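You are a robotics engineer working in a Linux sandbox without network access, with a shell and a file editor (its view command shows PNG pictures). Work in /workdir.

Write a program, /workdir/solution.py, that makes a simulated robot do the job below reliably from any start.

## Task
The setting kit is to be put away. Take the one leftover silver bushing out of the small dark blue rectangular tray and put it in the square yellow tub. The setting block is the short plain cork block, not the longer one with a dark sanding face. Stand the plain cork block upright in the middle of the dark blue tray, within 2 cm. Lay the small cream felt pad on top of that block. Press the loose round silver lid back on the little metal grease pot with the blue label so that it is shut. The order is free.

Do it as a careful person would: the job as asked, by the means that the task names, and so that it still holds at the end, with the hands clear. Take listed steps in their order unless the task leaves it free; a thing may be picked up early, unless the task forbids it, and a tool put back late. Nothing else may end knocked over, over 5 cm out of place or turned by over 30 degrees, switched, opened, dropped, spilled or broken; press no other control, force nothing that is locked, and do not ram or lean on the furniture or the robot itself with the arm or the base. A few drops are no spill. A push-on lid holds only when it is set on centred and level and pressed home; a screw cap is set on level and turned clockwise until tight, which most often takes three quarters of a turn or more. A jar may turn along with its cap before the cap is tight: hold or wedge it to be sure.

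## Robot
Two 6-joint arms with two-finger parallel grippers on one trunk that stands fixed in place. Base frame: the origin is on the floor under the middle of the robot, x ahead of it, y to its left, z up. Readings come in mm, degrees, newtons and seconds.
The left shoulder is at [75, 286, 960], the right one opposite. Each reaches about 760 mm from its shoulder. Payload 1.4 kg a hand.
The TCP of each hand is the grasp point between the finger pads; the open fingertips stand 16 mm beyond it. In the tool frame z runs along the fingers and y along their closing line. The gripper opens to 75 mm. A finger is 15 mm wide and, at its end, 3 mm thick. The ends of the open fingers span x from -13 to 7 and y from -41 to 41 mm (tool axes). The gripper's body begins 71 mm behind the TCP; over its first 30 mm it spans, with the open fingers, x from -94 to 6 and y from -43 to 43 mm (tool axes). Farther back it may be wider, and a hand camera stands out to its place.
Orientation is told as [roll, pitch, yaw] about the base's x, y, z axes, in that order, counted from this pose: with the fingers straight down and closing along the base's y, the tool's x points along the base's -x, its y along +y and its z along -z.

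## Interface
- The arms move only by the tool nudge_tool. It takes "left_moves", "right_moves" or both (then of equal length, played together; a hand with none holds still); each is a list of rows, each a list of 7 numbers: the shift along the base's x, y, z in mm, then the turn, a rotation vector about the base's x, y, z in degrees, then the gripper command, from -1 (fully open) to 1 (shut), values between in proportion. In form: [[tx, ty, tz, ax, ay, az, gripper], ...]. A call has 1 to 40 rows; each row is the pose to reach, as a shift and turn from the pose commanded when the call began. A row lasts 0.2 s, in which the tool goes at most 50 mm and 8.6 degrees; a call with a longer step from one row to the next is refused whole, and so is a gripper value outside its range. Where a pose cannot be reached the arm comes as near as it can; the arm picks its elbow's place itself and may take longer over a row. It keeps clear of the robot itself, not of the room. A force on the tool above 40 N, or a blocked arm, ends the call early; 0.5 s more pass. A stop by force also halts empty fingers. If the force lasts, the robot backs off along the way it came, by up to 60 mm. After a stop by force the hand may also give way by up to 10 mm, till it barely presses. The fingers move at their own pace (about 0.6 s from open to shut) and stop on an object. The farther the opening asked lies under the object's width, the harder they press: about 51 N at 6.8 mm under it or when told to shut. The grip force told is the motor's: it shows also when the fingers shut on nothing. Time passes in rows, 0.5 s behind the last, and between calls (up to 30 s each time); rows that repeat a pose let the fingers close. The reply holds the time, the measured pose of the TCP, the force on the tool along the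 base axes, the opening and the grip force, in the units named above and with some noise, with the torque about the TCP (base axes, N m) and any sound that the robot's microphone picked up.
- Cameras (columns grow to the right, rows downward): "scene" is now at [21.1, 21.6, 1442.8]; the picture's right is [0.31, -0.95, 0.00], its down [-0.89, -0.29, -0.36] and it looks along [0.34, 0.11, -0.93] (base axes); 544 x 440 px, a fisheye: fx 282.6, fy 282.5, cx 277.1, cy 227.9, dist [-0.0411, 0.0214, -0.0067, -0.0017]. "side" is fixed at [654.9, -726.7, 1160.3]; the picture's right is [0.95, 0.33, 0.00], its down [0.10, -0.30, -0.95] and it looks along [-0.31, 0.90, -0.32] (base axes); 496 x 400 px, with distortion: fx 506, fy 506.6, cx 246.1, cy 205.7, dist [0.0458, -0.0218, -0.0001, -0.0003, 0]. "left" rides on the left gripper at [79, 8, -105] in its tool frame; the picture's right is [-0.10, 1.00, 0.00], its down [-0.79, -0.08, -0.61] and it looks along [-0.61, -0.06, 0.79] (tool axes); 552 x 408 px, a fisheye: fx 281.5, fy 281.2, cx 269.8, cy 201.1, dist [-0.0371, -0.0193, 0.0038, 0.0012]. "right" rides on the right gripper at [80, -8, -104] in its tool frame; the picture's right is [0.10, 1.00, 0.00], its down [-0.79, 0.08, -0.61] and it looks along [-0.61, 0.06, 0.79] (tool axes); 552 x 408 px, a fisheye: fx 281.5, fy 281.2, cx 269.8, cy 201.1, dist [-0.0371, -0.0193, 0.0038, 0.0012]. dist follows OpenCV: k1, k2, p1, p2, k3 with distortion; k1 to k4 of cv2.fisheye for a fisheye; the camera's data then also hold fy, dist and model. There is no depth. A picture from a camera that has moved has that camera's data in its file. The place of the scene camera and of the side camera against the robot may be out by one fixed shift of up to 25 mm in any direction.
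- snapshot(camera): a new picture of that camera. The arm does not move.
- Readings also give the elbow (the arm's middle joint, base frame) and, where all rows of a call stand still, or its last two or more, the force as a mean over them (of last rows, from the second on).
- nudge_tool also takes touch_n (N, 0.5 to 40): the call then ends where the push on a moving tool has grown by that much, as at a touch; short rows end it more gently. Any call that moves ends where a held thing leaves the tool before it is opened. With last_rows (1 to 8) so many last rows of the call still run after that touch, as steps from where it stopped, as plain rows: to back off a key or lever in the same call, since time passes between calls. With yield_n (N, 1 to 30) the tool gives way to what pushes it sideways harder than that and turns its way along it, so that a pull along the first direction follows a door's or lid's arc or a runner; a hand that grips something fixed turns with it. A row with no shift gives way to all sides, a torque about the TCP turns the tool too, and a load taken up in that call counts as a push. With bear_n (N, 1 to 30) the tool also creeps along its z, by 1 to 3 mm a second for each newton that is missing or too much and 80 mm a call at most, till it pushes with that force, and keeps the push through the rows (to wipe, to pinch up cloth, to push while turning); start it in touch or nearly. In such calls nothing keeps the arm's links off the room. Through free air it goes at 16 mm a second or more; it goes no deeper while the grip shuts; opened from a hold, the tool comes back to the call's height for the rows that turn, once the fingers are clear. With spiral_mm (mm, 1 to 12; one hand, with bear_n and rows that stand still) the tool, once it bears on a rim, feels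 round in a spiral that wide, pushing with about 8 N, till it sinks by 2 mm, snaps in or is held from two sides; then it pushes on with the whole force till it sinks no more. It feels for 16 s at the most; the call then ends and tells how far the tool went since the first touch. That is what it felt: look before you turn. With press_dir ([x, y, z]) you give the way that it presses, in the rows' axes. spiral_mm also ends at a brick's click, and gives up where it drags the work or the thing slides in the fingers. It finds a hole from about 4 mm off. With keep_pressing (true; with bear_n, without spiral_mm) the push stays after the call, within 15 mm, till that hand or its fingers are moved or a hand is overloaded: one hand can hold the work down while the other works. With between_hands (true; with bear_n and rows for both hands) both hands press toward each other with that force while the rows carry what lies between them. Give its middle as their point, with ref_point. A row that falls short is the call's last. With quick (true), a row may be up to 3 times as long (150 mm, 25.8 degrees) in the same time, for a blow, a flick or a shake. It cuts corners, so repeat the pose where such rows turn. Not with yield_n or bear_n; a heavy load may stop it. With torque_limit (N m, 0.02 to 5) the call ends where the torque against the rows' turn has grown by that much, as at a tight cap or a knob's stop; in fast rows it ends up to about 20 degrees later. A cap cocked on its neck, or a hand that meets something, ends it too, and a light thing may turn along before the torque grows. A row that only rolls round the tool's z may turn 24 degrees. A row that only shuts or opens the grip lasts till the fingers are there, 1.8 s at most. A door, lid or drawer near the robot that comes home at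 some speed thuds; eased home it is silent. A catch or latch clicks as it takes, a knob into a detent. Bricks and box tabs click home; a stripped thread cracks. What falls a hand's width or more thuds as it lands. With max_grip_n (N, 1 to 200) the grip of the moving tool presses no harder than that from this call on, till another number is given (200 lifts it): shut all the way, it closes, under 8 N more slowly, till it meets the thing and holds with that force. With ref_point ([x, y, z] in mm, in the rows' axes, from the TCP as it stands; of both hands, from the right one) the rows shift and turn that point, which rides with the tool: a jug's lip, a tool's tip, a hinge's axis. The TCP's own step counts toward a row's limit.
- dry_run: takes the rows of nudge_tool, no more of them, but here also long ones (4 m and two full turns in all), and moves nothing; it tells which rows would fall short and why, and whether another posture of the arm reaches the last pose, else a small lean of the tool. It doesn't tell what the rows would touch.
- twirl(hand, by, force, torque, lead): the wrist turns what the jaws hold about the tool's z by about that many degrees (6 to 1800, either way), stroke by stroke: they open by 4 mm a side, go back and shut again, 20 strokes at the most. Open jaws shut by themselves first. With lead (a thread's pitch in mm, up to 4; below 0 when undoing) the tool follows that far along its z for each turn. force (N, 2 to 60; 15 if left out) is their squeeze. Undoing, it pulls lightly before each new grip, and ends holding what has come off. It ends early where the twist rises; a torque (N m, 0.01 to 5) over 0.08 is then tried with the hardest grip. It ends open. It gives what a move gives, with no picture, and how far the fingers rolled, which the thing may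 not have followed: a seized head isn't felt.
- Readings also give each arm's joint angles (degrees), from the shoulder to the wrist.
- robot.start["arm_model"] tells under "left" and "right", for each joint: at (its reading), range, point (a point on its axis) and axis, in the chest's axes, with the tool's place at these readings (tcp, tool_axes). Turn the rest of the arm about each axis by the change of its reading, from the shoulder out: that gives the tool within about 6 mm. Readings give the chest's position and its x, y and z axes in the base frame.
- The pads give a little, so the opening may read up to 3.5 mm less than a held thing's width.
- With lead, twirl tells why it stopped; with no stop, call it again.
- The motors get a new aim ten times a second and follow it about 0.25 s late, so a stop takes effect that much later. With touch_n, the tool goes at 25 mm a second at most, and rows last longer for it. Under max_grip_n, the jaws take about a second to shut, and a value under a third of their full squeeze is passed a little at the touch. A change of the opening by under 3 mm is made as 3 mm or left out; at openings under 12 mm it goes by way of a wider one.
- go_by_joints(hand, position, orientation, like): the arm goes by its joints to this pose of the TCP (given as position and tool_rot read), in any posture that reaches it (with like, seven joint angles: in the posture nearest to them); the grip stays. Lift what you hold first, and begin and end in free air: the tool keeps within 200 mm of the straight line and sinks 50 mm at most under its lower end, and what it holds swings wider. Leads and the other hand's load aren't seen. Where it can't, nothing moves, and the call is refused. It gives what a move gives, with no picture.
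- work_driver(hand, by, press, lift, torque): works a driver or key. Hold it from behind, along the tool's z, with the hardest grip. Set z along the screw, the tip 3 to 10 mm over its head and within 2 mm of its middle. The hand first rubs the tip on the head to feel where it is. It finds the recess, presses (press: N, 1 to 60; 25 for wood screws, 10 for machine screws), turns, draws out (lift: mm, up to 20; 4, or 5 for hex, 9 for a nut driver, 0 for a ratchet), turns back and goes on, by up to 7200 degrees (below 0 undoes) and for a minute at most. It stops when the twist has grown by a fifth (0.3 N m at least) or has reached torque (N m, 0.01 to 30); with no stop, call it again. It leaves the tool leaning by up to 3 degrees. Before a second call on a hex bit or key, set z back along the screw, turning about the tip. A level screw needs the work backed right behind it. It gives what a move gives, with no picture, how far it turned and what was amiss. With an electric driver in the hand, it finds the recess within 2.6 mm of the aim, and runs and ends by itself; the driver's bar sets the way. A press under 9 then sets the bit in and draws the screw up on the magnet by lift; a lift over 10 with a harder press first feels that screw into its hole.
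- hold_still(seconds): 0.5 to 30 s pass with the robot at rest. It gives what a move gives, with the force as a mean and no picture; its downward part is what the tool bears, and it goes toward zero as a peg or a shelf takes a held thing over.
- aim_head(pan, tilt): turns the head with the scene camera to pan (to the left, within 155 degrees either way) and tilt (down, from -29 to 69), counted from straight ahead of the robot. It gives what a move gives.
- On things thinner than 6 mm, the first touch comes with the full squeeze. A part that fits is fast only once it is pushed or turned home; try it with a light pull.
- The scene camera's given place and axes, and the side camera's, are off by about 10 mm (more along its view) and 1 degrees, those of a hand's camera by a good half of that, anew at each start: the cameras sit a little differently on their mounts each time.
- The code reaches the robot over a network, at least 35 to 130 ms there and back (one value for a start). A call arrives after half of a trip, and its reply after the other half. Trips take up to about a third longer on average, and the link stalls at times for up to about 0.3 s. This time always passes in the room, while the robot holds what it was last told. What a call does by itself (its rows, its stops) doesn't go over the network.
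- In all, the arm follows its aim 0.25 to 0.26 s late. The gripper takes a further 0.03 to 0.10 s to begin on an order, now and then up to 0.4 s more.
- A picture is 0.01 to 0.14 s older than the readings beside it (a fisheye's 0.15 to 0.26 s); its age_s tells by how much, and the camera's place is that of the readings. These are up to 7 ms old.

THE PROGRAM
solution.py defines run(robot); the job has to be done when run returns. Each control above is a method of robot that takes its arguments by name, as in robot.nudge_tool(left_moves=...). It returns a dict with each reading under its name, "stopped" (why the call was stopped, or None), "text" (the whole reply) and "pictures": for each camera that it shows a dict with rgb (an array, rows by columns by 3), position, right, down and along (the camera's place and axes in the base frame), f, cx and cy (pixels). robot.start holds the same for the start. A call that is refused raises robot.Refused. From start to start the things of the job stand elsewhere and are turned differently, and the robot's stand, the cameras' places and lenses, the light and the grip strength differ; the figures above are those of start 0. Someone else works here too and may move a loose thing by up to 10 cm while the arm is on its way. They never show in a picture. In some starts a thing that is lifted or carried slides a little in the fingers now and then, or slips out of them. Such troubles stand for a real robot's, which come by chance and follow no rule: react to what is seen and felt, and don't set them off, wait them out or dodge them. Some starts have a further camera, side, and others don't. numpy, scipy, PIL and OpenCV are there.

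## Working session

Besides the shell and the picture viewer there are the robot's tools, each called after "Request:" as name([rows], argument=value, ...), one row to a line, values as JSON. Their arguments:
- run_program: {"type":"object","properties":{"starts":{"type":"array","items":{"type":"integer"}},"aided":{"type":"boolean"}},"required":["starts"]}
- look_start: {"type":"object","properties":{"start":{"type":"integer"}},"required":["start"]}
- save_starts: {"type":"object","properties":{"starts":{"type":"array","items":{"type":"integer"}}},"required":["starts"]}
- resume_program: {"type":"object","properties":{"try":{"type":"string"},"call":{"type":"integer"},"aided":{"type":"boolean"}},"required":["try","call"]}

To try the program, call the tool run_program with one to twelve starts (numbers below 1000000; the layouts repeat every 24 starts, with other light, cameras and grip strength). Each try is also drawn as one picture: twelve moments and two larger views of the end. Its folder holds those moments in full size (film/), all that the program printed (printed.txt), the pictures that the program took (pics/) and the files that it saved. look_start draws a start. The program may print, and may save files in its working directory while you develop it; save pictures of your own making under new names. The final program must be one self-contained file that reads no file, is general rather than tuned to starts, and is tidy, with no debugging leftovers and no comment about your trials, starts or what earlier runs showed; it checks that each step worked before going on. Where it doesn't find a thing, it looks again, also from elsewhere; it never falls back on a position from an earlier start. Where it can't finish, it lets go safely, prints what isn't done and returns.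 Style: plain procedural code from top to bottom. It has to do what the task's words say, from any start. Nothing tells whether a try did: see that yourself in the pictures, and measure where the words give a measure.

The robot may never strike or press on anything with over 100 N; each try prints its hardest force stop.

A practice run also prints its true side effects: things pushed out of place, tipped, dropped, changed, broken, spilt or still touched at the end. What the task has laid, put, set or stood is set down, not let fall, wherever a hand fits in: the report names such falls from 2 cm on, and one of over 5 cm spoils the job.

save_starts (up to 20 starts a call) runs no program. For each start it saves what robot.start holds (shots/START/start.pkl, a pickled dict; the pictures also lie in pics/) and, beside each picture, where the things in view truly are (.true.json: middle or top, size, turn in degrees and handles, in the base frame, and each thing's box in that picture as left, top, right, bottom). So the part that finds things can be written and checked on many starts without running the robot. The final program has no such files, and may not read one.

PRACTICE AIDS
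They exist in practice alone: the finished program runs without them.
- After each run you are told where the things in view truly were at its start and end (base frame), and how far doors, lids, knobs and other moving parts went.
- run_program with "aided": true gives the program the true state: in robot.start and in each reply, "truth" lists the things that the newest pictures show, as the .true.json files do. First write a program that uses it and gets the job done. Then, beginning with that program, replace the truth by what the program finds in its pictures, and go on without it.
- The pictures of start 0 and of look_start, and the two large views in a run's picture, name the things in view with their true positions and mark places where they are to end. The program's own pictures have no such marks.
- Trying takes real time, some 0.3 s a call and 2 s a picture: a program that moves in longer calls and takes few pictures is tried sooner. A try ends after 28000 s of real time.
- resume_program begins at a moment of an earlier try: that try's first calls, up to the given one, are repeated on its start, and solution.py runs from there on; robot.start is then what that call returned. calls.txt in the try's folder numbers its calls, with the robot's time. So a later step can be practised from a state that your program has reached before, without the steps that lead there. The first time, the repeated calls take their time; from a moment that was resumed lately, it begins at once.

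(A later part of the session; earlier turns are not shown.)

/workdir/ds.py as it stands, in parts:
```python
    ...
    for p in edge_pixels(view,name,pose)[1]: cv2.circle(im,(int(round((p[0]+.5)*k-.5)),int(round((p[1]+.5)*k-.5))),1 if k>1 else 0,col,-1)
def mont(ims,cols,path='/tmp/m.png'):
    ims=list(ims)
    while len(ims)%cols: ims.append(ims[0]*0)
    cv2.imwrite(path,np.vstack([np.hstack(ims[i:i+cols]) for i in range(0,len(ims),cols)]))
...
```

View /workdir/runs/024_start102/film.png

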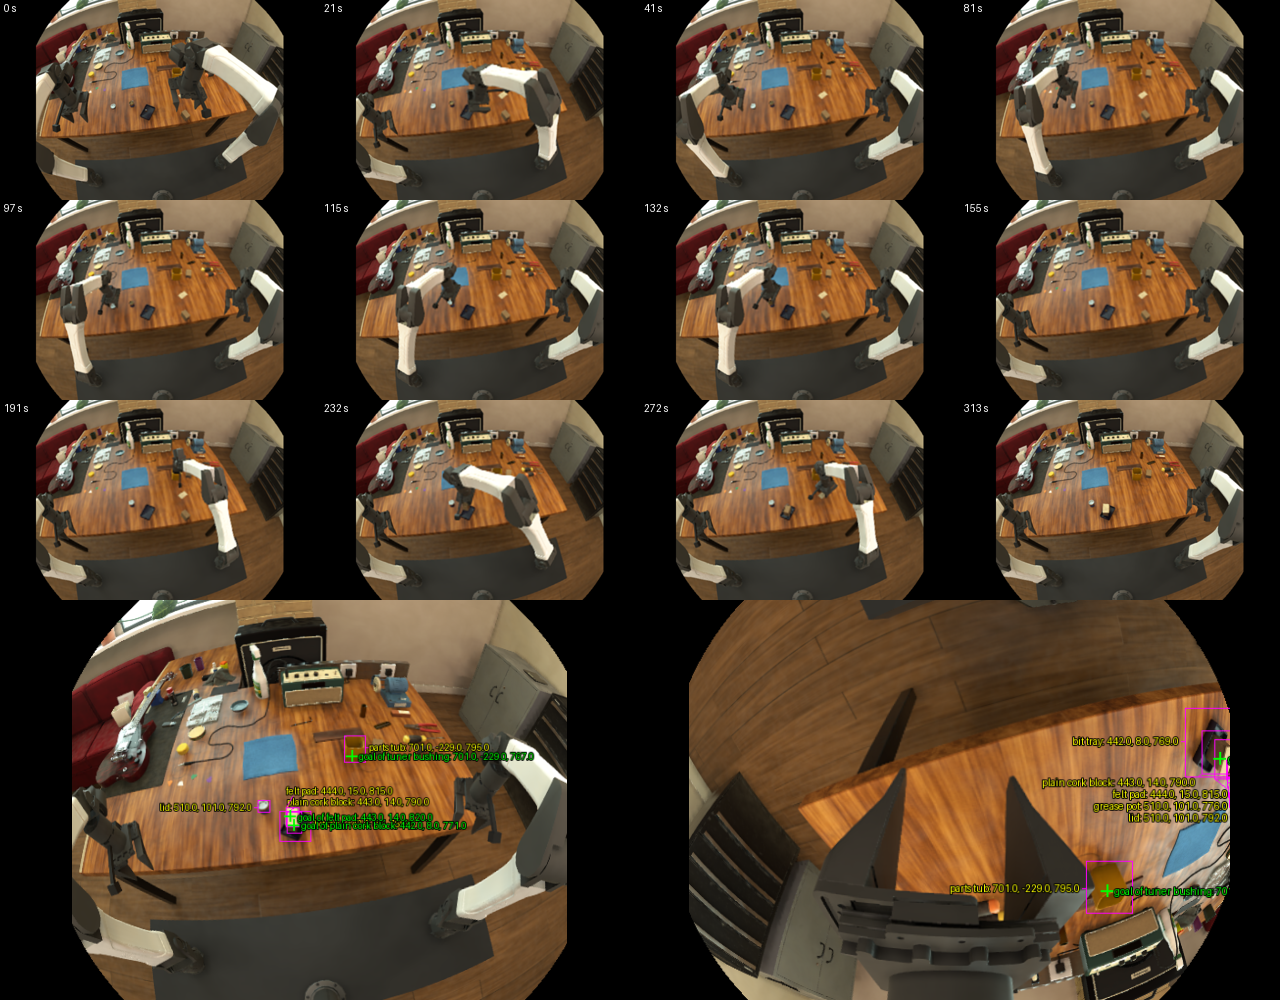

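Request:
run_program(starts=[108,109,110,111,112,113,114,115], aided=false)

```text
start 108: the program ran to its end; ended at 315 s after 151 calls; force stops 0; side effects: none; picture: runs/025_start108/film.png
truly, at the start (base frame, mm): tuner bushing middle [488.0, 22.0, 775.0], turned 105.0 degrees; parts tub middle [640.0, -116.0, 795.0], turned 164.0 degrees; plain cork block middle [421.0, -203.0, 782.0], turned 150.0 degrees; bit tray middle [483.0, 34.0, 769.0], turned 43.0 degrees; felt pad middle [505.0, -130.0, 762.0], turned -45.0 degrees; grease pot middle [363.0, 128.0, 776.0], turned 32.0 degrees; lid middle [470.0, 230.0, 765.0], turned -90.0 degrees; guitar pick middle [633.0, 434.0, 761.0], turned -40.0 degrees
truly, at the end (base frame, mm): tuner bushing middle [646.0, -133.0, 769.0], turned -169.0 degrees; parts tub middle [635.0, -115.0, 795.0], turned 163.0 degrees; plain cork block middle [483.0, 35.0, 790.0], turned 135.0 degrees; bit tray middle [484.0, 34.0, 769.0], turned 43.0 degrees; felt pad middle [482.0, 36.0, 815.0], turned 50.0 degrees; grease pot middle [364.0, 125.0, 776.0], turned 32.0 degrees; lid middle [364.0, 125.0, 792.0], turned -106.0 degrees; guitar pick middle [631.0, 308.0, 761.0], turned 60.0 degrees; cross screwdriver middle [650.0, -560.0, 775.0], turned -82.0 degrees; sanding block middle [670.0, -330.0, 773.0], turned -20.0 degrees

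start 109: the program ran to its end; ended at 288 s after 140 calls; force stops 0; side effects: none; picture: runs/025_start109/film.png
truly, at the start (base frame, mm): tuner bushing middle [519.0, -115.0, 775.0], turned 63.0 degrees; parts tub middle [630.0, -182.0, 795.0], turned -69.0 degrees; plain cork block middle [404.0, -303.0, 782.0], turned 48.0 degrees; bit tray middle [523.0, -103.0, 769.0], turned 1.0 degrees; felt pad middle [498.0, -194.0, 762.0], turned -24.0 degrees; grease pot middle [541.0, 148.0, 776.0], turned -7.0 degrees; lid middle [470.0, 180.0, 765.0], turned -90.0 degrees
truly, at the end (base frame, mm): tuner bushing middle [644.0, -200.0, 769.0], turned 83.0 degrees; parts tub middle [630.0, -184.0, 795.0], turned -68.0 degrees; plain cork block middle [524.0, -103.0, 790.0], turned 89.0 degrees; bit tray middle [523.0, -103.0, 769.0], turned 1.0 degrees; felt pad middle [524.0, -101.0, 815.0], turned 8.0 degrees; grease pot middle [496.0, 119.0, 776.0], turned -11.0 degrees; lid middle [496.0, 119.0, 792.0], turned -91.0 degrees; guitar pick middle [633.0, 384.0, 761.0], turned -40.0 degrees; guitar pick middle [648.0, 441.0, 761.0], turned -90.0 degrees; guitar pick middle [631.0, 258.0, 761.0], turned 60.0 degrees; sanding block middle [670.0, -380.0, 773.0], turned -20.0 degrees; guitar pick middle [659.0, 328.0, 761.0], turned 10.0 degrees
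truly, parts that move: amp volume knob turns from 0 (shut) to 300 (open) degrees: 0 at the start, 0 to 0 on the way, 0 at the end; amp tone knob turns from 0 (shut) to 300 (open) degrees: 150 at the start, 150 to 150 on the way, 150 at the end

start 110: the program ran to its end; ended at 311 s after 149 calls; force stops 0; side effects: none; picture: runs/025_start110/film.png
truly, at the start (base frame, mm): tuner bushing middle [358.0, -43.0, 775.0], turned -93.0 degrees; parts tub middle [602.0, -165.0, 795.0], turned -39.0 degrees; plain cork block middle [340.0, -284.0, 782.0], turned -98.0 degrees; bit tray middle [360.0, -55.0, 769.0], turned -155.0 degrees; felt pad middle [479.0, -43.0, 762.0], turned -141.0 degrees; grease pot middle [334.0, 63.0, 776.0], turned 49.0 degrees; lid middle [420.0, 180.0, 765.0], turned -90.0 degrees; guitar pick middle [581.0, 258.0, 761.0], turned 60.0 degrees; guitar pick middle [583.0, 384.0, 761.0], turned -40.0 degrees; guitar pick middle [609.0, 328.0, 761.0], turned 10.0 degrees; guitar pick middle [598.0, 441.0, 761.0], turned -90.0 degrees
truly, at the end (base frame, mm): tuner bushing middle [593.0, -171.0, 769.0], turned 28.0 degrees; parts tub middle [602.0, -165.0, 795.0], turned -39.0 degrees; plain cork block middle [359.0, -56.0, 790.0], turned -64.0 degrees; bit tray middle [360.0, -55.0, 769.0], turned -155.0 degrees; felt pad middle [360.0, -55.0, 815.0], turned -150.0 degrees; grease pot middle [335.0, 63.0, 776.0], turned 49.0 degrees; lid middle [335.0, 63.0, 792.0], turned -122.0 degrees; sanding block middle [620.0, -380.0, 773.0], turned -20.0 degrees; guitar pick middle [581.0, 258.0, 761.0], turned 60.0 degrees; cross screwdriver middle [600.0, -610.0, 775.0], turned -82.0 degrees; guitar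 jack plug middle [680.0, 378.0, 767.0], turned 177.0 degrees
truly, parts that move: amp tone knob turns from 0 (shut) to 300 (open) degrees: 150 at the start, 150 to 150 on the way, 150 at the end; amp volume knob turns from 0 (shut) to 300 (open) degrees: 0 at the start, 0 to 0 on the way, 0 at the end; amp gain knob turns from 0 (shut) to 300 (open) degrees: 90 at the start, 90 to 90 on the way, 90 at the end; tuner button slides from 0 (shut) to 2 (open) mm: -0 at the start, -0 to -0 on the way, -0 at the end

start 111: the program ran to its end; ended at 280 s after 142 calls; force stops 0; side effects: none; picture: runs/025_start111/film.png
truly, at the start (base frame, mm): tuner bushing middle [385.0, -37.0, 775.0], turned 124.0 degrees; parts tub middle [624.0, -259.0, 795.0], turned -2.0 degrees; plain cork block middle [425.0, -307.0, 782.0], turned -37.0 degrees; bit tray middle [376.0, -28.0, 769.0], turned 62.0 degrees; felt pad middle [560.0, -116.0, 762.0], turned -124.0 degrees; grease pot middle [528.0, 187.0, 776.0], turned 31.0 degrees; lid middle [470.0, 180.0, 765.0], turned -90.0 degrees; guitar pick middle [631.0, 258.0, 761.0], turned 60.0 degrees; guitar pick middle [633.0, 384.0, 761.0], turned -40.0 degrees; guitar pick middle [659.0, 328.0, 761.0], turned 10.0 degrees
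truly, at the end (base frame, mm): tuner bushing middle [614.0, -258.0, 769.0], turned 33.0 degrees; parts tub middle [624.0, -259.0, 795.0], turned -2.0 degrees; plain cork block middle [376.0, -28.0, 790.0], turned -30.0 degrees; bit tray middle [376.0, -28.0, 769.0], turned 62.0 degrees; felt pad middle [377.0, -26.0, 815.0], turned -114.0 degrees; grease pot middle [527.0, 187.0, 776.0], turned 30.0 degrees; lid middle [527.0, 187.0, 792.0], turned -92.0 degrees; guitar pick middle [633.0, 384.0, 761.0], turned -40.0 degrees; guitar pick middle [648.0, 441.0, 761.0], turned -90.0 degrees; guitar pick middle [631.0, 258.0, 761.0], turned 60.0 degrees; sanding block middle [670.0, -380.0, 773.0], turned -20.0 degrees; guitar pick middle [659.0, 328.0, 761.0], turned 10.0 degrees

start 112: the program ran to its end; ended at 312 s after 141 calls; force stops 0; side effects: none; picture: runs/025_start112/film.png
truly, at the start (base frame, mm): tuner bushing middle [300.0, 27.0, 775.0], turned -164.0 degrees; parts tub middle [567.0, -163.0, 795.0], turned 152.0 degrees; plain cork block middle [348.0, -158.0, 782.0], turned -8.0 degrees; bit tray middle [289.0, 22.0, 769.0], turned 134.0 degrees; felt pad middle [416.0, -157.0, 762.0], turned 179.0 degrees; grease pot middle [512.0, 60.0, 776.0], turned -72.0 degrees; lid middle [420.0, 230.0, 765.0], turned -90.0 degrees; sanding block middle [620.0, -330.0, 773.0], turned -20.0 degrees
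truly, at the end (base frame, mm): tuner bushing middle [569.0, -164.0, 771.0], turned -149.0 degrees; parts tub middle [567.0, -163.0, 795.0], turned 152.0 degrees; plain cork block middle [289.0, 23.0, 790.0], turned 44.0 degrees; bit tray middle [289.0, 22.0, 769.0], turned 134.0 degrees; felt pad middle [289.0, 22.0, 815.0], turned -40.0 degrees; grease pot middle [513.0, 59.0, 776.0], turned -72.0 degrees; cross screwdriver middle [600.0, -560.0, 775.0], turned -82.0 degrees; sanding block middle [620.0, -330.0, 773.0], turned -20.0 degrees; flat screwdriver middle [655.0, -560.0, 775.0], turned -86.0 degrees; guitar jack plug middle [680.0, 428.0, 767.0], turned 177.0 degrees; lid middle [513.0, 59.0, 792.0], turned -108.0 degrees
truly, parts that move: amp volume knob turns from 0 (shut) to 300 (open) degrees: 0 at the start, 0 to 0 on the way, 0 at the end; amp tone knob turns from 0 (shut) to 300 (open) degrees: 150 at the start, 150 to 150 on the way, 150 at the end; amp gain knob turns from 0 (shut) to 300 (open) degrees: 90 at the start, 90 to 90 on the way, 90 at the end; tuner button slides from 0 (shut) to 2 (open) mm: -0 at the start, -0 to -0 on the way, -0 at the end; amp power switch turns from -24 (shut) to 24 (open) degrees: -24 at the start, -24 to -24 on the way, -24 at the end

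start 113: the program ran to its end; ended at 286 s after 135 calls; force stops 0; side effects: none; picture: runs/025_start113/film.png
truly, at the start (base frame, mm): tuner bushing middle [413.0, -104.0, 775.0], turned -117.0 degrees; parts tub middle [542.0, -207.0, 795.0], turned -101.0 degrees; plain cork block middle [395.0, -288.0, 782.0], turned -162.0 degrees; bit tray middle [409.0, -116.0, 769.0], turned -179.0 degrees; felt pad middle [361.0, -208.0, 762.0], turned -58.0 degrees; grease pot middle [481.0, 160.0, 776.0], turned -167.0 degrees; lid middle [420.0, 180.0, 765.0], turned -90.0 degrees; guitar pick middle [581.0, 258.0, 761.0], turned 60.0 degrees; sanding block middle [620.0, -380.0, 773.0], turned -20.0 degrees; guitar pick middle [583.0, 384.0, 761.0], turned -40.0 degrees; guitar pick middle [609.0, 328.0, 761.0], turned 10.0 degrees; guitar pick middle [598.0, 441.0, 761.0], turned -90.0 degrees; cross screwdriver middle [600.0, -610.0, 775.0], turned -82.0 degrees
truly, at the end (base frame, mm): tuner bushing middle [536.0, -202.0, 769.0], turned 142.0 degrees; parts tub middle [542.0, -207.0, 795.0], turned -101.0 degrees; plain cork block middle [409.0, -118.0, 790.0], turned -91.0 degrees; bit tray middle [409.0, -116.0, 769.0], turned -179.0 degrees; felt pad middle [408.0, -116.0, 815.0], turned 9.0 degrees; grease pot middle [481.0, 159.0, 776.0], turned -166.0 degrees; lid middle [481.0, 159.0, 792.0], turned -92.0 degrees; guitar pick middle [583.0, 384.0, 761.0], turned -40.0 degrees; guitar pick middle [598.0, 441.0, 761.0], turned -90.0 degrees; guitar pick middle [581.0, 258.0, 761.0], turned 60.0 degrees; sanding block middle [620.0, -380.0, 773.0], turned -20.0 degrees; guitar pick middle [609.0, 328.0, 761.0], turned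 10.0 degrees; cross screwdriver middle [600.0, -610.0, 775.0], turned -82.0 degrees; guitar jack plug middle [680.0, 378.0, 767.0], turned 177.0 degrees

start 114: the program ran to its end; ended at 290 s after 143 calls; force stops 0; side effects: none; picture: runs/025_start114/film.png
truly, at the start (base frame, mm): tuner bushing middle [477.0, -67.0, 775.0], turned -21.0 degrees; parts tub middle [618.0, -236.0, 795.0], turned 106.0 degrees; plain cork block middle [363.0, -207.0, 782.0], turned -124.0 degrees; bit tray middle [489.0, -69.0, 769.0], turned -83.0 degrees; felt pad middle [562.0, -346.0, 762.0], turned 170.0 degrees; grease pot middle [401.0, 113.0, 776.0], turned 133.0 degrees; lid middle [470.0, 130.0, 765.0], turned -90.0 degrees; guitar pick middle [633.0, 334.0, 761.0], turned -40.0 degrees; guitar pick middle [631.0, 208.0, 761.0], turned 60.0 degrees; guitar pick middle [659.0, 278.0, 761.0], turned 10.0 degrees; guitar pick middle [648.0, 391.0, 761.0], turned -90.0 degrees; sanding block middle [670.0, -430.0, 773.0], turned -20.0 degrees
truly, at the end (base frame, mm): tuner bushing middle [626.0, -234.0, 771.0], turned -20.0 degrees; parts tub middle [618.0, -236.0, 795.0], turned 106.0 degrees; plain cork block middle [487.0, -69.0, 790.0], turned -172.0 degrees; bit tray middle [489.0, -69.0, 769.0], turned -83.0 degrees; felt pad middle [487.0, -65.0, 815.0], turned -75.0 degrees; grease pot middle [400.0, 113.0, 776.0], turned 133.0 degrees; lid middle [400.0, 113.0, 792.0], turned -105.0 degrees; guitar pick middle [633.0, 334.0, 761.0], turned -40.0 degrees; guitar pick middle [648.0, 391.0, 761.0], turned -90.0 degrees; sanding block middle [670.0, -430.0, 773.0], turned -20.0 degrees; guitar pick middle [659.0, 278.0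, 761.0], turned 10.0 degrees; guitar pick middle [631.0, 208.0, 761.0], turned 60.0 degrees
truly, parts that move: guitar bass knob turns from 0 (shut) to 300 (open) degrees: 300 at the start, 300 to 300 on the way, 300 at the end; amp volume knob turns from 0 (shut) to 300 (open) degrees: 0 at the start, 0 to 0 on the way, 0 at the end; amp tone knob turns from 0 (shut) to 300 (open) degrees: 150 at the start, 150 to 150 on the way, 150 at the end

start 115: the program ran to its end; ended at 286 s after 135 calls; force stops 0; side effects: none; picture: runs/025_start115/film.png
truly, at the start (base frame, mm): tuner bushing middle [400.0, -72.0, 775.0], turned -41.0 degrees; parts tub middle [596.0, -259.0, 795.0], turned -74.0 degrees; plain cork block middle [329.0, -159.0, 782.0], turned -21.0 degrees; bit tray middle [411.0, -78.0, 769.0], turned -103.0 degrees; felt pad middle [476.0, -247.0, 762.0], turned -52.0 degrees; grease pot middle [459.0, 26.0, 776.0], turned 162.0 degrees; lid middle [470.0, 180.0, 765.0], turned -90.0 degrees
truly, at the end (base frame, mm): tuner bushing middle [597.0, -259.0, 771.0], turned -10.0 degrees; parts tub middle [596.0, -259.0, 795.0], turned -74.0 degrees; plain cork block middle [411.0, -78.0, 790.0], turned -15.0 degrees; bit tray middle [411.0, -78.0, 769.0], turned -103.0 degrees; felt pad middle [407.0, -82.0, 815.0], turned 76.0 degrees; grease pot middle [457.0, 27.0, 776.0], turned 162.0 degrees; guitar pick middle [631.0, 258.0, 761.0], turned 60.0 degrees; guitar pick middle [659.0, 328.0, 761.0], turned 10.0 degrees; sanding block middle [670.0, -380.0, 773.0], turned -20.0 degrees; lid middle [457.0, 27.0, 792.0], turned -106.0 degrees
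```

```bash
cd /workdir; for d in runs/025_*; do echo "$d: printed $(wc -c < $d/printed.txt)"; done; ls runs/025_start109/pics | grep png | tr '\n' ' '; python - <<'E'
import glob,cv2,numpy as np
fs=sorted(glob.glob('runs/025_start109/film/*.png'))
ims=[cv2.imread(f) for f in fs[:8]]
print([i.shape for i in ims][:1], fs[:8])
out=[]
for f,i in zip(fs,ims):
    c=cv2.resize(i[110:290,140:340],None,fx=2,fy=2,interpolation=cv2.INTER_CUBIC)
    cv2.putText(c,f.split('/')[-1],(5,20),0,0.6,(255,255,255),2); out.append(c)
cv2.imwrite('/tmp/m.png',np.vstack([np.hstack(out[:4]),np.hstack(out[4:])]))
E
```

```text
runs/025_start108: printed 0
runs/025_start109: printed 0
runs/025_start110: printed 0
runs/025_start111: printed 0
runs/025_start112: printed 0
runs/025_start113: printed 0
runs/025_start114: printed 0
runs/025_start115: printed 0
000_left.png 000_right.png 000_scene.png 000_side.png 004_right.png 007_right.png 009_right.png 012_right.png 014_right.png 017_right.png 021_left.png 024_left.png 026_left.png 029_left.png 031_left.png 034_left.png 038_left.png 040_left.png 053_left.png 058_left.png 061_left.png 084_right.png 091_right.png 097_right.png 102_right.png 104_right.png 115_right.png 117_right.png 123_right.png 129_right.png 133_right.png 140_right.png 143_right.png 146_right.png 156_right.png 160_right.png 162_right.png 169_right.png [(400, 640, 3)] ['runs/025_start109/film/00_0s.png', 'runs/025_start109/film/01_20s.png', 'runs/025_start109/film/02_42s.png', 'runs/025_start109/film/03_58s.png', 'runs/025_start109/film/04_87s.png', 'runs/025_start109/film/05_105s.png', 'runs/025_start109/film/06_125s.png', 'runs/025_start109/film/07_156s.png']
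```

View /tmp/m.png

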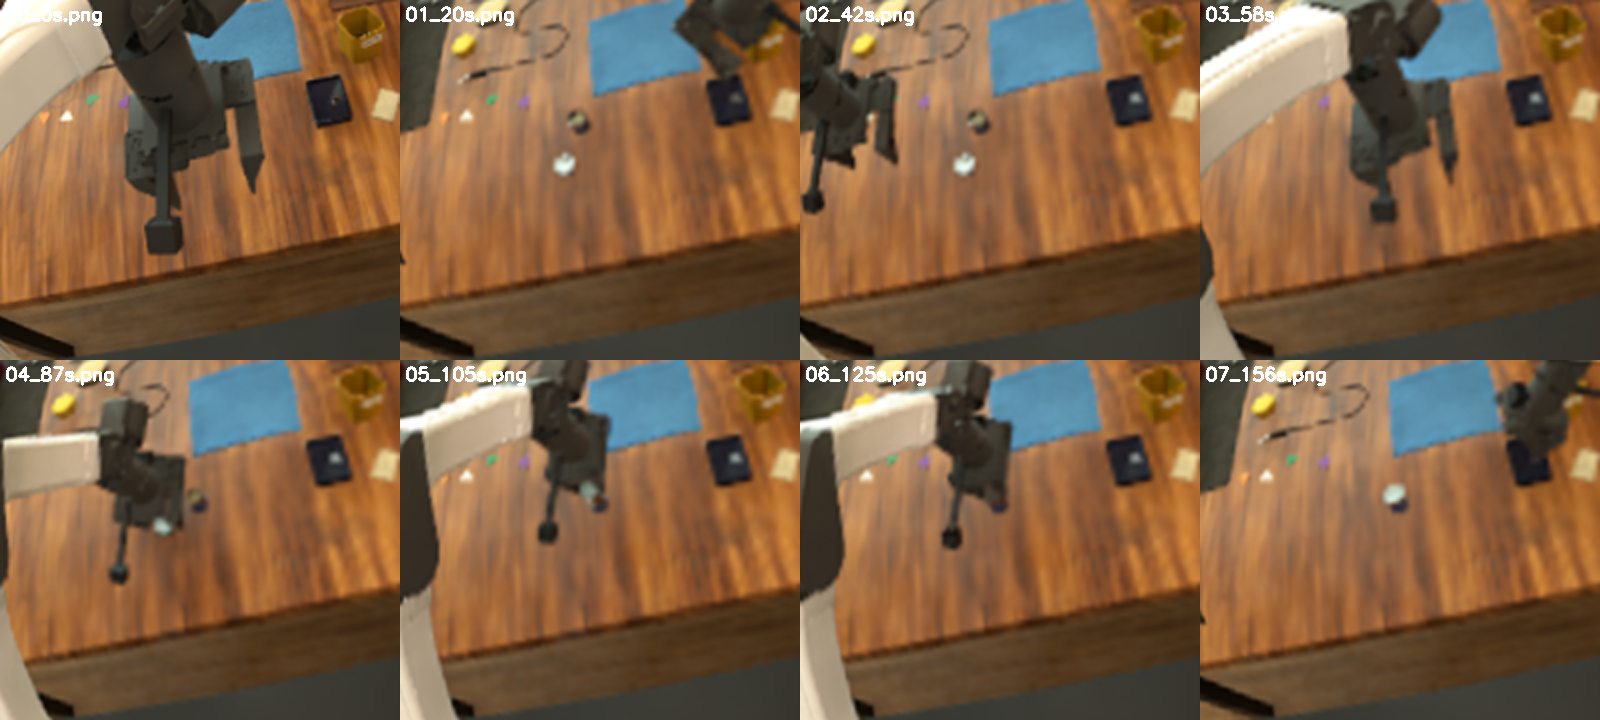

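Request:
run_program(starts=[116,117,118,119,120,121,122,123], aided=false)

```text
start 116: the program ran to its end; ended at 330 s after 158 calls; force stops 0; side effects: none; picture: runs/026_start116/film.png
truly, at the start (base frame, mm): tuner bushing middle [523.0, -86.0, 775.0], turned 76.0 degrees; parts tub middle [564.0, -222.0, 795.0], turned 39.0 degrees; plain cork block middle [366.0, -293.0, 782.0], turned -119.0 degrees; bit tray middle [524.0, -73.0, 769.0], turned 14.0 degrees; felt pad middle [541.0, -348.0, 762.0], turned 46.0 degrees; grease pot middle [486.0, 76.0, 776.0], turned -7.0 degrees; lid middle [470.0, 130.0, 765.0], turned -90.0 degrees; guitar pick middle [633.0, 334.0, 761.0], turned -40.0 degrees; guitar pick middle [631.0, 208.0, 761.0], turned 60.0 degrees; guitar pick middle [659.0, 278.0, 761.0], turned 10.0 degrees; guitar pick middle [648.0, 391.0, 761.0], turned -90.0 degrees
truly, at the end (base frame, mm): tuner bushing middle [561.0, -225.0, 771.0], turned 29.0 degrees; parts tub middle [564.0, -222.0, 795.0], turned 39.0 degrees; plain cork block middle [523.0, -74.0, 790.0], turned -76.0 degrees; bit tray middle [524.0, -73.0, 769.0], turned 14.0 degrees; felt pad middle [524.0, -72.0, 815.0], turned 21.0 degrees; grease pot middle [485.0, 76.0, 776.0], turned -8.0 degrees; guitar pick middle [633.0, 334.0, 761.0], turned -40.0 degrees; lid middle [485.0, 76.0, 792.0], turned -75.0 degrees; sanding block middle [670.0, -430.0, 773.0], turned -20.0 degrees; guitar pick middle [659.0, 278.0, 761.0], turned 10.0 degrees; guitar pick middle [631.0, 208.0, 761.0], turned 60.0 degrees
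truly, parts that move: guitar bass knob turns from 0 (shut) to 300 (open) degrees: 300 at the start, 300 to 300 on the way, 300 at the end

start 117: the program ran to its end; ended at 284 s after 137 calls; force stops 0; side effects: none; picture: runs/026_start117/film.png
truly, at the start (base frame, mm): tuner bushing middle [363.0, -52.0, 775.0], turned -13.0 degrees; parts tub middle [612.0, -176.0, 795.0], turned -12.0 degrees; plain cork block middle [475.0, -248.0, 782.0], turned -58.0 degrees; bit tray middle [376.0, -53.0, 769.0], turned -75.0 degrees; felt pad middle [451.0, -164.0, 762.0], turned -83.0 degrees; grease pot middle [465.0, 124.0, 776.0], turned 157.0 degrees; lid middle [470.0, 180.0, 765.0], turned -90.0 degrees; guitar pick middle [631.0, 258.0, 761.0], turned 60.0 degrees; guitar pick middle [633.0, 384.0, 761.0], turned -40.0 degrees; guitar pick middle [659.0, 328.0, 761.0], turned 10.0 degrees
truly, at the end (base frame, mm): tuner bushing middle [611.0, -175.0, 771.0], turned -50.0 degrees; parts tub middle [612.0, -176.0, 795.0], turned -12.0 degrees; plain cork block middle [376.0, -54.0, 790.0], turned 7.0 degrees; bit tray middle [376.0, -53.0, 769.0], turned -75.0 degrees; felt pad middle [373.0, -50.0, 815.0], turned -74.0 degrees; grease pot middle [371.0, 131.0, 776.0], turned 156.0 degrees; lid middle [371.0, 131.0, 792.0], turned -44.0 degrees; guitar pick middle [633.0, 384.0, 761.0], turned -40.0 degrees; guitar pick middle [648.0, 441.0, 761.0], turned -90.0 degrees; guitar pick middle [631.0, 258.0, 761.0], turned 60.0 degrees; guitar pick middle [659.0, 328.0, 761.0], turned 10.0 degrees; sanding block middle [670.0, -380.0, 773.0], turned -20.0 degrees
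truly, parts that move: amp tone knob turns from 0 (shut) to 300 (open) degrees: 150 at the start, 150 to 150 on the way, 150 at the end

start 118: the program ran to its end; ended at 305 s after 147 calls; force stops 0; side effects: none; picture: runs/026_start118/film.png
truly, at the start (base frame, mm): tuner bushing middle [411.0, -52.0, 775.0], turned 153.0 degrees; parts tub middle [657.0, -210.0, 795.0], turned 179.0 degrees; plain cork block middle [539.0, -364.0, 782.0], turned -168.0 degrees; bit tray middle [399.0, -48.0, 769.0], turned 91.0 degrees; felt pad middle [497.0, -243.0, 762.0], turned -169.0 degrees; grease pot middle [509.0, 52.0, 776.0], turned 133.0 degrees; lid middle [470.0, 130.0, 765.0], turned -90.0 degrees; guitar pick middle [633.0, 334.0, 761.0], turned -40.0 degrees; guitar pick middle [631.0, 208.0, 761.0], turned 60.0 degrees; guitar pick middle [659.0, 278.0, 761.0], turned 10.0 degrees; guitar pick middle [648.0, 391.0, 761.0], turned -90.0 degrees
truly, at the end (base frame, mm): tuner bushing middle [673.0, -227.0, 769.0], turned -142.0 degrees; parts tub middle [657.0, -210.0, 795.0], turned 179.0 degrees; plain cork block middle [399.0, -49.0, 790.0], turned 180.0 degrees; bit tray middle [399.0, -48.0, 769.0], turned 91.0 degrees; felt pad middle [398.0, -49.0, 815.0], turned -85.0 degrees; grease pot middle [508.0, 53.0, 776.0], turned 134.0 degrees; guitar pick middle [633.0, 334.0, 761.0], turned -40.0 degrees; guitar pick middle [648.0, 391.0, 761.0], turned -90.0 degrees; sanding block middle [670.0, -430.0, 773.0], turned -20.0 degrees; guitar pick middle [659.0, 278.0, 761.0], turned 10.0 degrees; guitar pick middle [631.0, 208.0, 761.0], turned 60.0 degrees; lid middle [508.0, 53.0, 792.0], turned -89.0 degrees
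truly, parts that move: guitar bass knob turns from 0 (shut) to 300 (open) degrees: 300 at the start, 300 to 300 on the way, 300 at the end; amp tone knob turns from 0 (shut) to 300 (open) degrees: 150 at the start, 150 to 150 on the way, 150 at the end; amp volume knob turns from 0 (shut) to 300 (open) degrees: 0 at the start, 0 to 0 on the way, 0 at the end

start 119: the program ran to its end; ended at 288 s after 138 calls; force stops 0; side effects: none; picture: runs/026_start119/film.png
truly, at the start (base frame, mm): tuner bushing middle [296.0, -52.0, 775.0], turned -112.0 degrees; parts tub middle [600.0, -256.0, 795.0], turned -174.0 degrees; plain cork block middle [409.0, -76.0, 782.0], turned -86.0 degrees; bit tray middle [293.0, -64.0, 769.0], turned -174.0 degrees; felt pad middle [450.0, -241.0, 762.0], turned -66.0 degrees; grease pot middle [297.0, 138.0, 776.0], turned -127.0 degrees; lid middle [420.0, 180.0, 765.0], turned -90.0 degrees
truly, at the end (base frame, mm): tuner bushing middle [605.0, -257.0, 771.0], turned 155.0 degrees; parts tub middle [600.0, -256.0, 795.0], turned -174.0 degrees; plain cork block middle [293.0, -65.0, 790.0], turned -88.0 degrees; bit tray middle [293.0, -64.0, 769.0], turned -174.0 degrees; felt pad middle [292.0, -65.0, 815.0], turned 2.0 degrees; grease pot middle [298.0, 137.0, 776.0], turned -127.0 degrees; lid middle [298.0, 137.0, 792.0], turned -106.0 degrees; guitar pick middle [583.0, 384.0, 761.0], turned -40.0 degrees; guitar pick middle [598.0, 441.0, 761.0], turned -90.0 degrees; sanding block middle [620.0, -380.0, 773.0], turned -20.0 degrees; guitar pick middle [581.0, 258.0, 761.0], turned 60.0 degrees; guitar pick middle [609.0, 328.0, 761.0], turned 10.0 degrees; cross screwdriver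 middle [600.0, -610.0, 775.0], turned -82.0 degrees; guitar jack plug middle [680.0, 378.0, 767.0], turned 177.0 degrees

start 120: the program ran to its end; ended at 327 s after 157 calls; force stops 0; side effects: none; picture: runs/026_start120/film.png
truly, at the start (base frame, mm): tuner bushing middle [498.0, -19.0, 775.0], turned 31.0 degrees; parts tub middle [641.0, -211.0, 795.0], turned 121.0 degrees; plain cork block middle [469.0, -215.0, 782.0], turned -32.0 degrees; bit tray middle [508.0, -11.0, 769.0], turned -31.0 degrees; felt pad middle [420.0, -91.0, 762.0], turned -6.0 degrees; grease pot middle [420.0, 121.0, 776.0], turned 113.0 degrees; lid middle [470.0, 230.0, 765.0], turned -90.0 degrees
truly, at the end (base frame, mm): tuner bushing middle [662.0, -207.0, 769.0], turned 159.0 degrees; parts tub middle [641.0, -211.0, 795.0], turned 121.0 degrees; plain cork block middle [507.0, -13.0, 790.0], turned 58.0 degrees; bit tray middle [508.0, -11.0, 769.0], turned -31.0 degrees; felt pad middle [505.0, -11.0, 815.0], turned -29.0 degrees; grease pot middle [422.0, 121.0, 776.0], turned 113.0 degrees; lid middle [422.0, 121.0, 792.0], turned -108.0 degrees; guitar pick middle [631.0, 308.0, 761.0], turned 60.0 degrees; cross screwdriver middle [650.0, -560.0, 775.0], turned -82.0 degrees; sanding block middle [670.0, -330.0, 773.0], turned -20.0 degrees
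truly, parts that move: amp volume knob turns from 0 (shut) to 300 (open) degrees: 0 at the start, 0 to 0 on the way, 0 at the end

start 121: the program ran to its end; ended at 271 s after 134 calls; force stops 0; side effects: none; picture: runs/026_start121/film.png
truly, at the start (base frame, mm): tuner bushing middle [373.0, -116.0, 775.0], turned 6.0 degrees; parts tub middle [591.0, -209.0, 795.0], turned 146.0 degrees; plain cork block middle [391.0, -210.0, 782.0], turned -130.0 degrees; bit tray middle [385.0, -112.0, 769.0], turned -56.0 degrees; felt pad middle [433.0, -307.0, 762.0], turned 104.0 degrees; grease pot middle [488.0, 90.0, 776.0], turned -68.0 degrees; lid middle [420.0, 130.0, 765.0], turned -90.0 degrees; guitar pick middle [583.0, 334.0, 761.0], turned -40.0 degrees; guitar pick middle [581.0, 208.0, 761.0], turned 60.0 degrees; guitar pick middle [609.0, 278.0, 761.0], turned 10.0 degrees; guitar pick middle [598.0, 391.0, 761.0], turned -90.0 degrees
truly, at the end (base frame, mm): tuner bushing middle [596.0, -207.0, 771.0], turned -67.0 degrees; parts tub middle [591.0, -209.0, 795.0], turned 146.0 degrees; plain cork block middle [382.0, -113.0, 790.0], turned -145.0 degrees; bit tray middle [385.0, -112.0, 769.0], turned -56.0 degrees; felt pad middle [381.0, -113.0, 815.0], turned 129.0 degrees; grease pot middle [487.0, 90.0, 776.0], turned -68.0 degrees; guitar pick middle [583.0, 334.0, 761.0], turned -40.0 degrees; sanding block middle [620.0, -430.0, 773.0], turned -20.0 degrees; guitar pick middle [609.0, 278.0, 761.0], turned 10.0 degrees; guitar pick middle [581.0, 208.0, 761.0], turned 60.0 degrees; lid middle [487.0, 90.0, 792.0], turned -90.0 degrees; cross screwdriver middle [600.0, -660.0, 775.0], turned -82.0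 degrees; guitar jack plug middle [680.0, 328.0, 767.0], turned 177.0 degrees
truly, parts that move: guitar bass knob turns from 0 (shut) to 300 (open) degrees: 300 at the start, 300 to 300 on the way, 300 at the end; amp tone knob turns from 0 (shut) to 300 (open) degrees: 150 at the start, 150 to 150 on the way, 150 at the end; amp gain knob turns from 0 (shut) to 300 (open) degrees: 90 at the start, 90 to 90 on the way, 90 at the end; amp volume knob turns from 0 (shut) to 300 (open) degrees: 0 at the start, 0 to 0 on the way, 0 at the end

start 122: the program ran to its end; ended at 290 s after 142 calls; force stops 0; side effects: none; picture: runs/026_start122/film.png
truly, at the start (base frame, mm): tuner bushing middle [382.0, -101.0, 775.0], turned 95.0 degrees; parts tub middle [580.0, -134.0, 795.0], turned 57.0 degrees; plain cork block middle [322.0, -325.0, 782.0], turned -98.0 degrees; bit tray middle [379.0, -89.0, 769.0], turned 33.0 degrees; felt pad middle [505.0, -274.0, 762.0], turned -84.0 degrees; grease pot middle [399.0, 233.0, 776.0], turned -34.0 degrees; lid middle [420.0, 180.0, 765.0], turned -90.0 degrees; guitar pick middle [581.0, 258.0, 761.0], turned 60.0 degrees; guitar pick middle [583.0, 384.0, 761.0], turned -40.0 degrees; guitar pick middle [609.0, 328.0, 761.0], turned 10.0 degrees; sanding block middle [620.0, -380.0, 773.0], turned -20.0 degrees; guitar pick middle [598.0, 441.0, 761.0], turned -90.0 degrees
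truly, at the end (base frame, mm): tuner bushing middle [582.0, -134.0, 771.0], turned -162.0 degrees; parts tub middle [580.0, -134.0, 795.0], turned 57.0 degrees; plain cork block middle [378.0, -88.0, 790.0], turned -59.0 degrees; bit tray middle [379.0, -89.0, 769.0], turned 33.0 degrees; felt pad middle [377.0, -88.0, 815.0], turned -143.0 degrees; grease pot middle [397.0, 234.0, 776.0], turned -34.0 degrees; lid middle [397.0, 234.0, 792.0], turned -74.0 degrees; guitar pick middle [583.0, 384.0, 761.0], turned -40.0 degrees; guitar pick middle [598.0, 441.0, 761.0], turned -90.0 degrees; sanding block middle [620.0, -380.0, 773.0], turned -20.0 degrees; guitar pick middle [581.0, 258.0, 761.0], turned 60.0 degrees; guitar pick middle [609.0, 328.0, 761.0], turned 10.0 degrees; cross screwdriver middle [600.0, -610.0, 775.0], turned -82.0 degrees; guitar jack plug middle [680.0, 378.0, 767.0], turned 177.0 degrees

start 123: the program ran to its end; ended at 383 s after 184 calls; force stops 0; side effects: none; picture: runs/026_start123/film.png
truly, at the start (base frame, mm): tuner bushing middle [473.0, -27.0, 775.0], turned -24.0 degrees; parts tub middle [621.0, -272.0, 795.0], turned 179.0 degrees; plain cork block middle [479.0, -281.0, 782.0], turned 175.0 degrees; bit tray middle [485.0, -30.0, 769.0], turned -86.0 degrees; felt pad middle [568.0, -153.0, 762.0], turned -158.0 degrees; grease pot middle [426.0, 56.0, 776.0], turned 150.0 degrees; lid middle [470.0, 180.0, 765.0], turned -90.0 degrees
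truly, at the end (base frame, mm): tuner bushing middle [620.0, -273.0, 769.0], turned -61.0 degrees; parts tub middle [621.0, -272.0, 795.0], turned 179.0 degrees; plain cork block middle [484.0, -29.0, 790.0], turned -176.0 degrees; bit tray middle [485.0, -30.0, 769.0], turned -86.0 degrees; felt pad middle [486.0, -27.0, 815.0], turned -101.0 degrees; grease pot middle [425.0, 57.0, 776.0], turned 150.0 degrees; lid middle [425.0, 57.0, 792.0], turned -106.0 degrees; guitar pick middle [631.0, 258.0, 761.0], turned 60.0 degrees; sanding block middle [670.0, -380.0, 773.0], turned -20.0 degrees; guitar pick middle [659.0, 328.0, 761.0], turned 10.0 degrees; cross screwdriver middle [650.0, -610.0, 775.0], turned -82.0 degrees
```

```bash
cd /workdir; for d in runs/026_*; do echo -n "$(wc -c < $d/printed.txt) "; done; echo; python - <<'E'
import glob,cv2,numpy as np
fs=sorted(glob.glob('runs/026_start123/pics/*.png'))
fs=[f for f in fs if int(f.split('/')[-1][:3])>35]
print(len(fs))
out=[]
for f in fs:
    i=cv2.resize(cv2.imread(f)[20:400,40:510],(282,228),interpolation=cv2.INTER_AREA)
    cv2.putText(i,f.split('/')[-1][:-4],(5,18),0,0.6,(255,255,255),2); out.append(i)
while len(out)%6: out.append(np.zeros_like(out[0]))
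cv2.imwrite('/tmp/m.png',np.vstack([np.hstack(out[i:i+6]) for i in range(0,len(out),6)]))
fs=sorted(glob.glob('runs/026_start117/pics/*left.png'))
fs=[f for f in fs if int(f.split('/')[-1][:3])>18]
out=[]
for f in fs:
    i=cv2.resize(cv2.imread(f)[20:400,40:510],(352,285),interpolation=cv2.INTER_AREA)
    cv2.putText(i,f.split('/')[-1][:-4],(5,18),0,0.6,(255,255,255),2); out.append(i)
while len(out)%4: out.append(np.zeros_like(out[0]))
cv2.imwrite('/tmp/m2.png',np.vstack([np.hstack(out[i:i+4]) for i in range(0,len(out),4)]))
E
```

```text
0 0 0 0 0 0 0 0 
31
```

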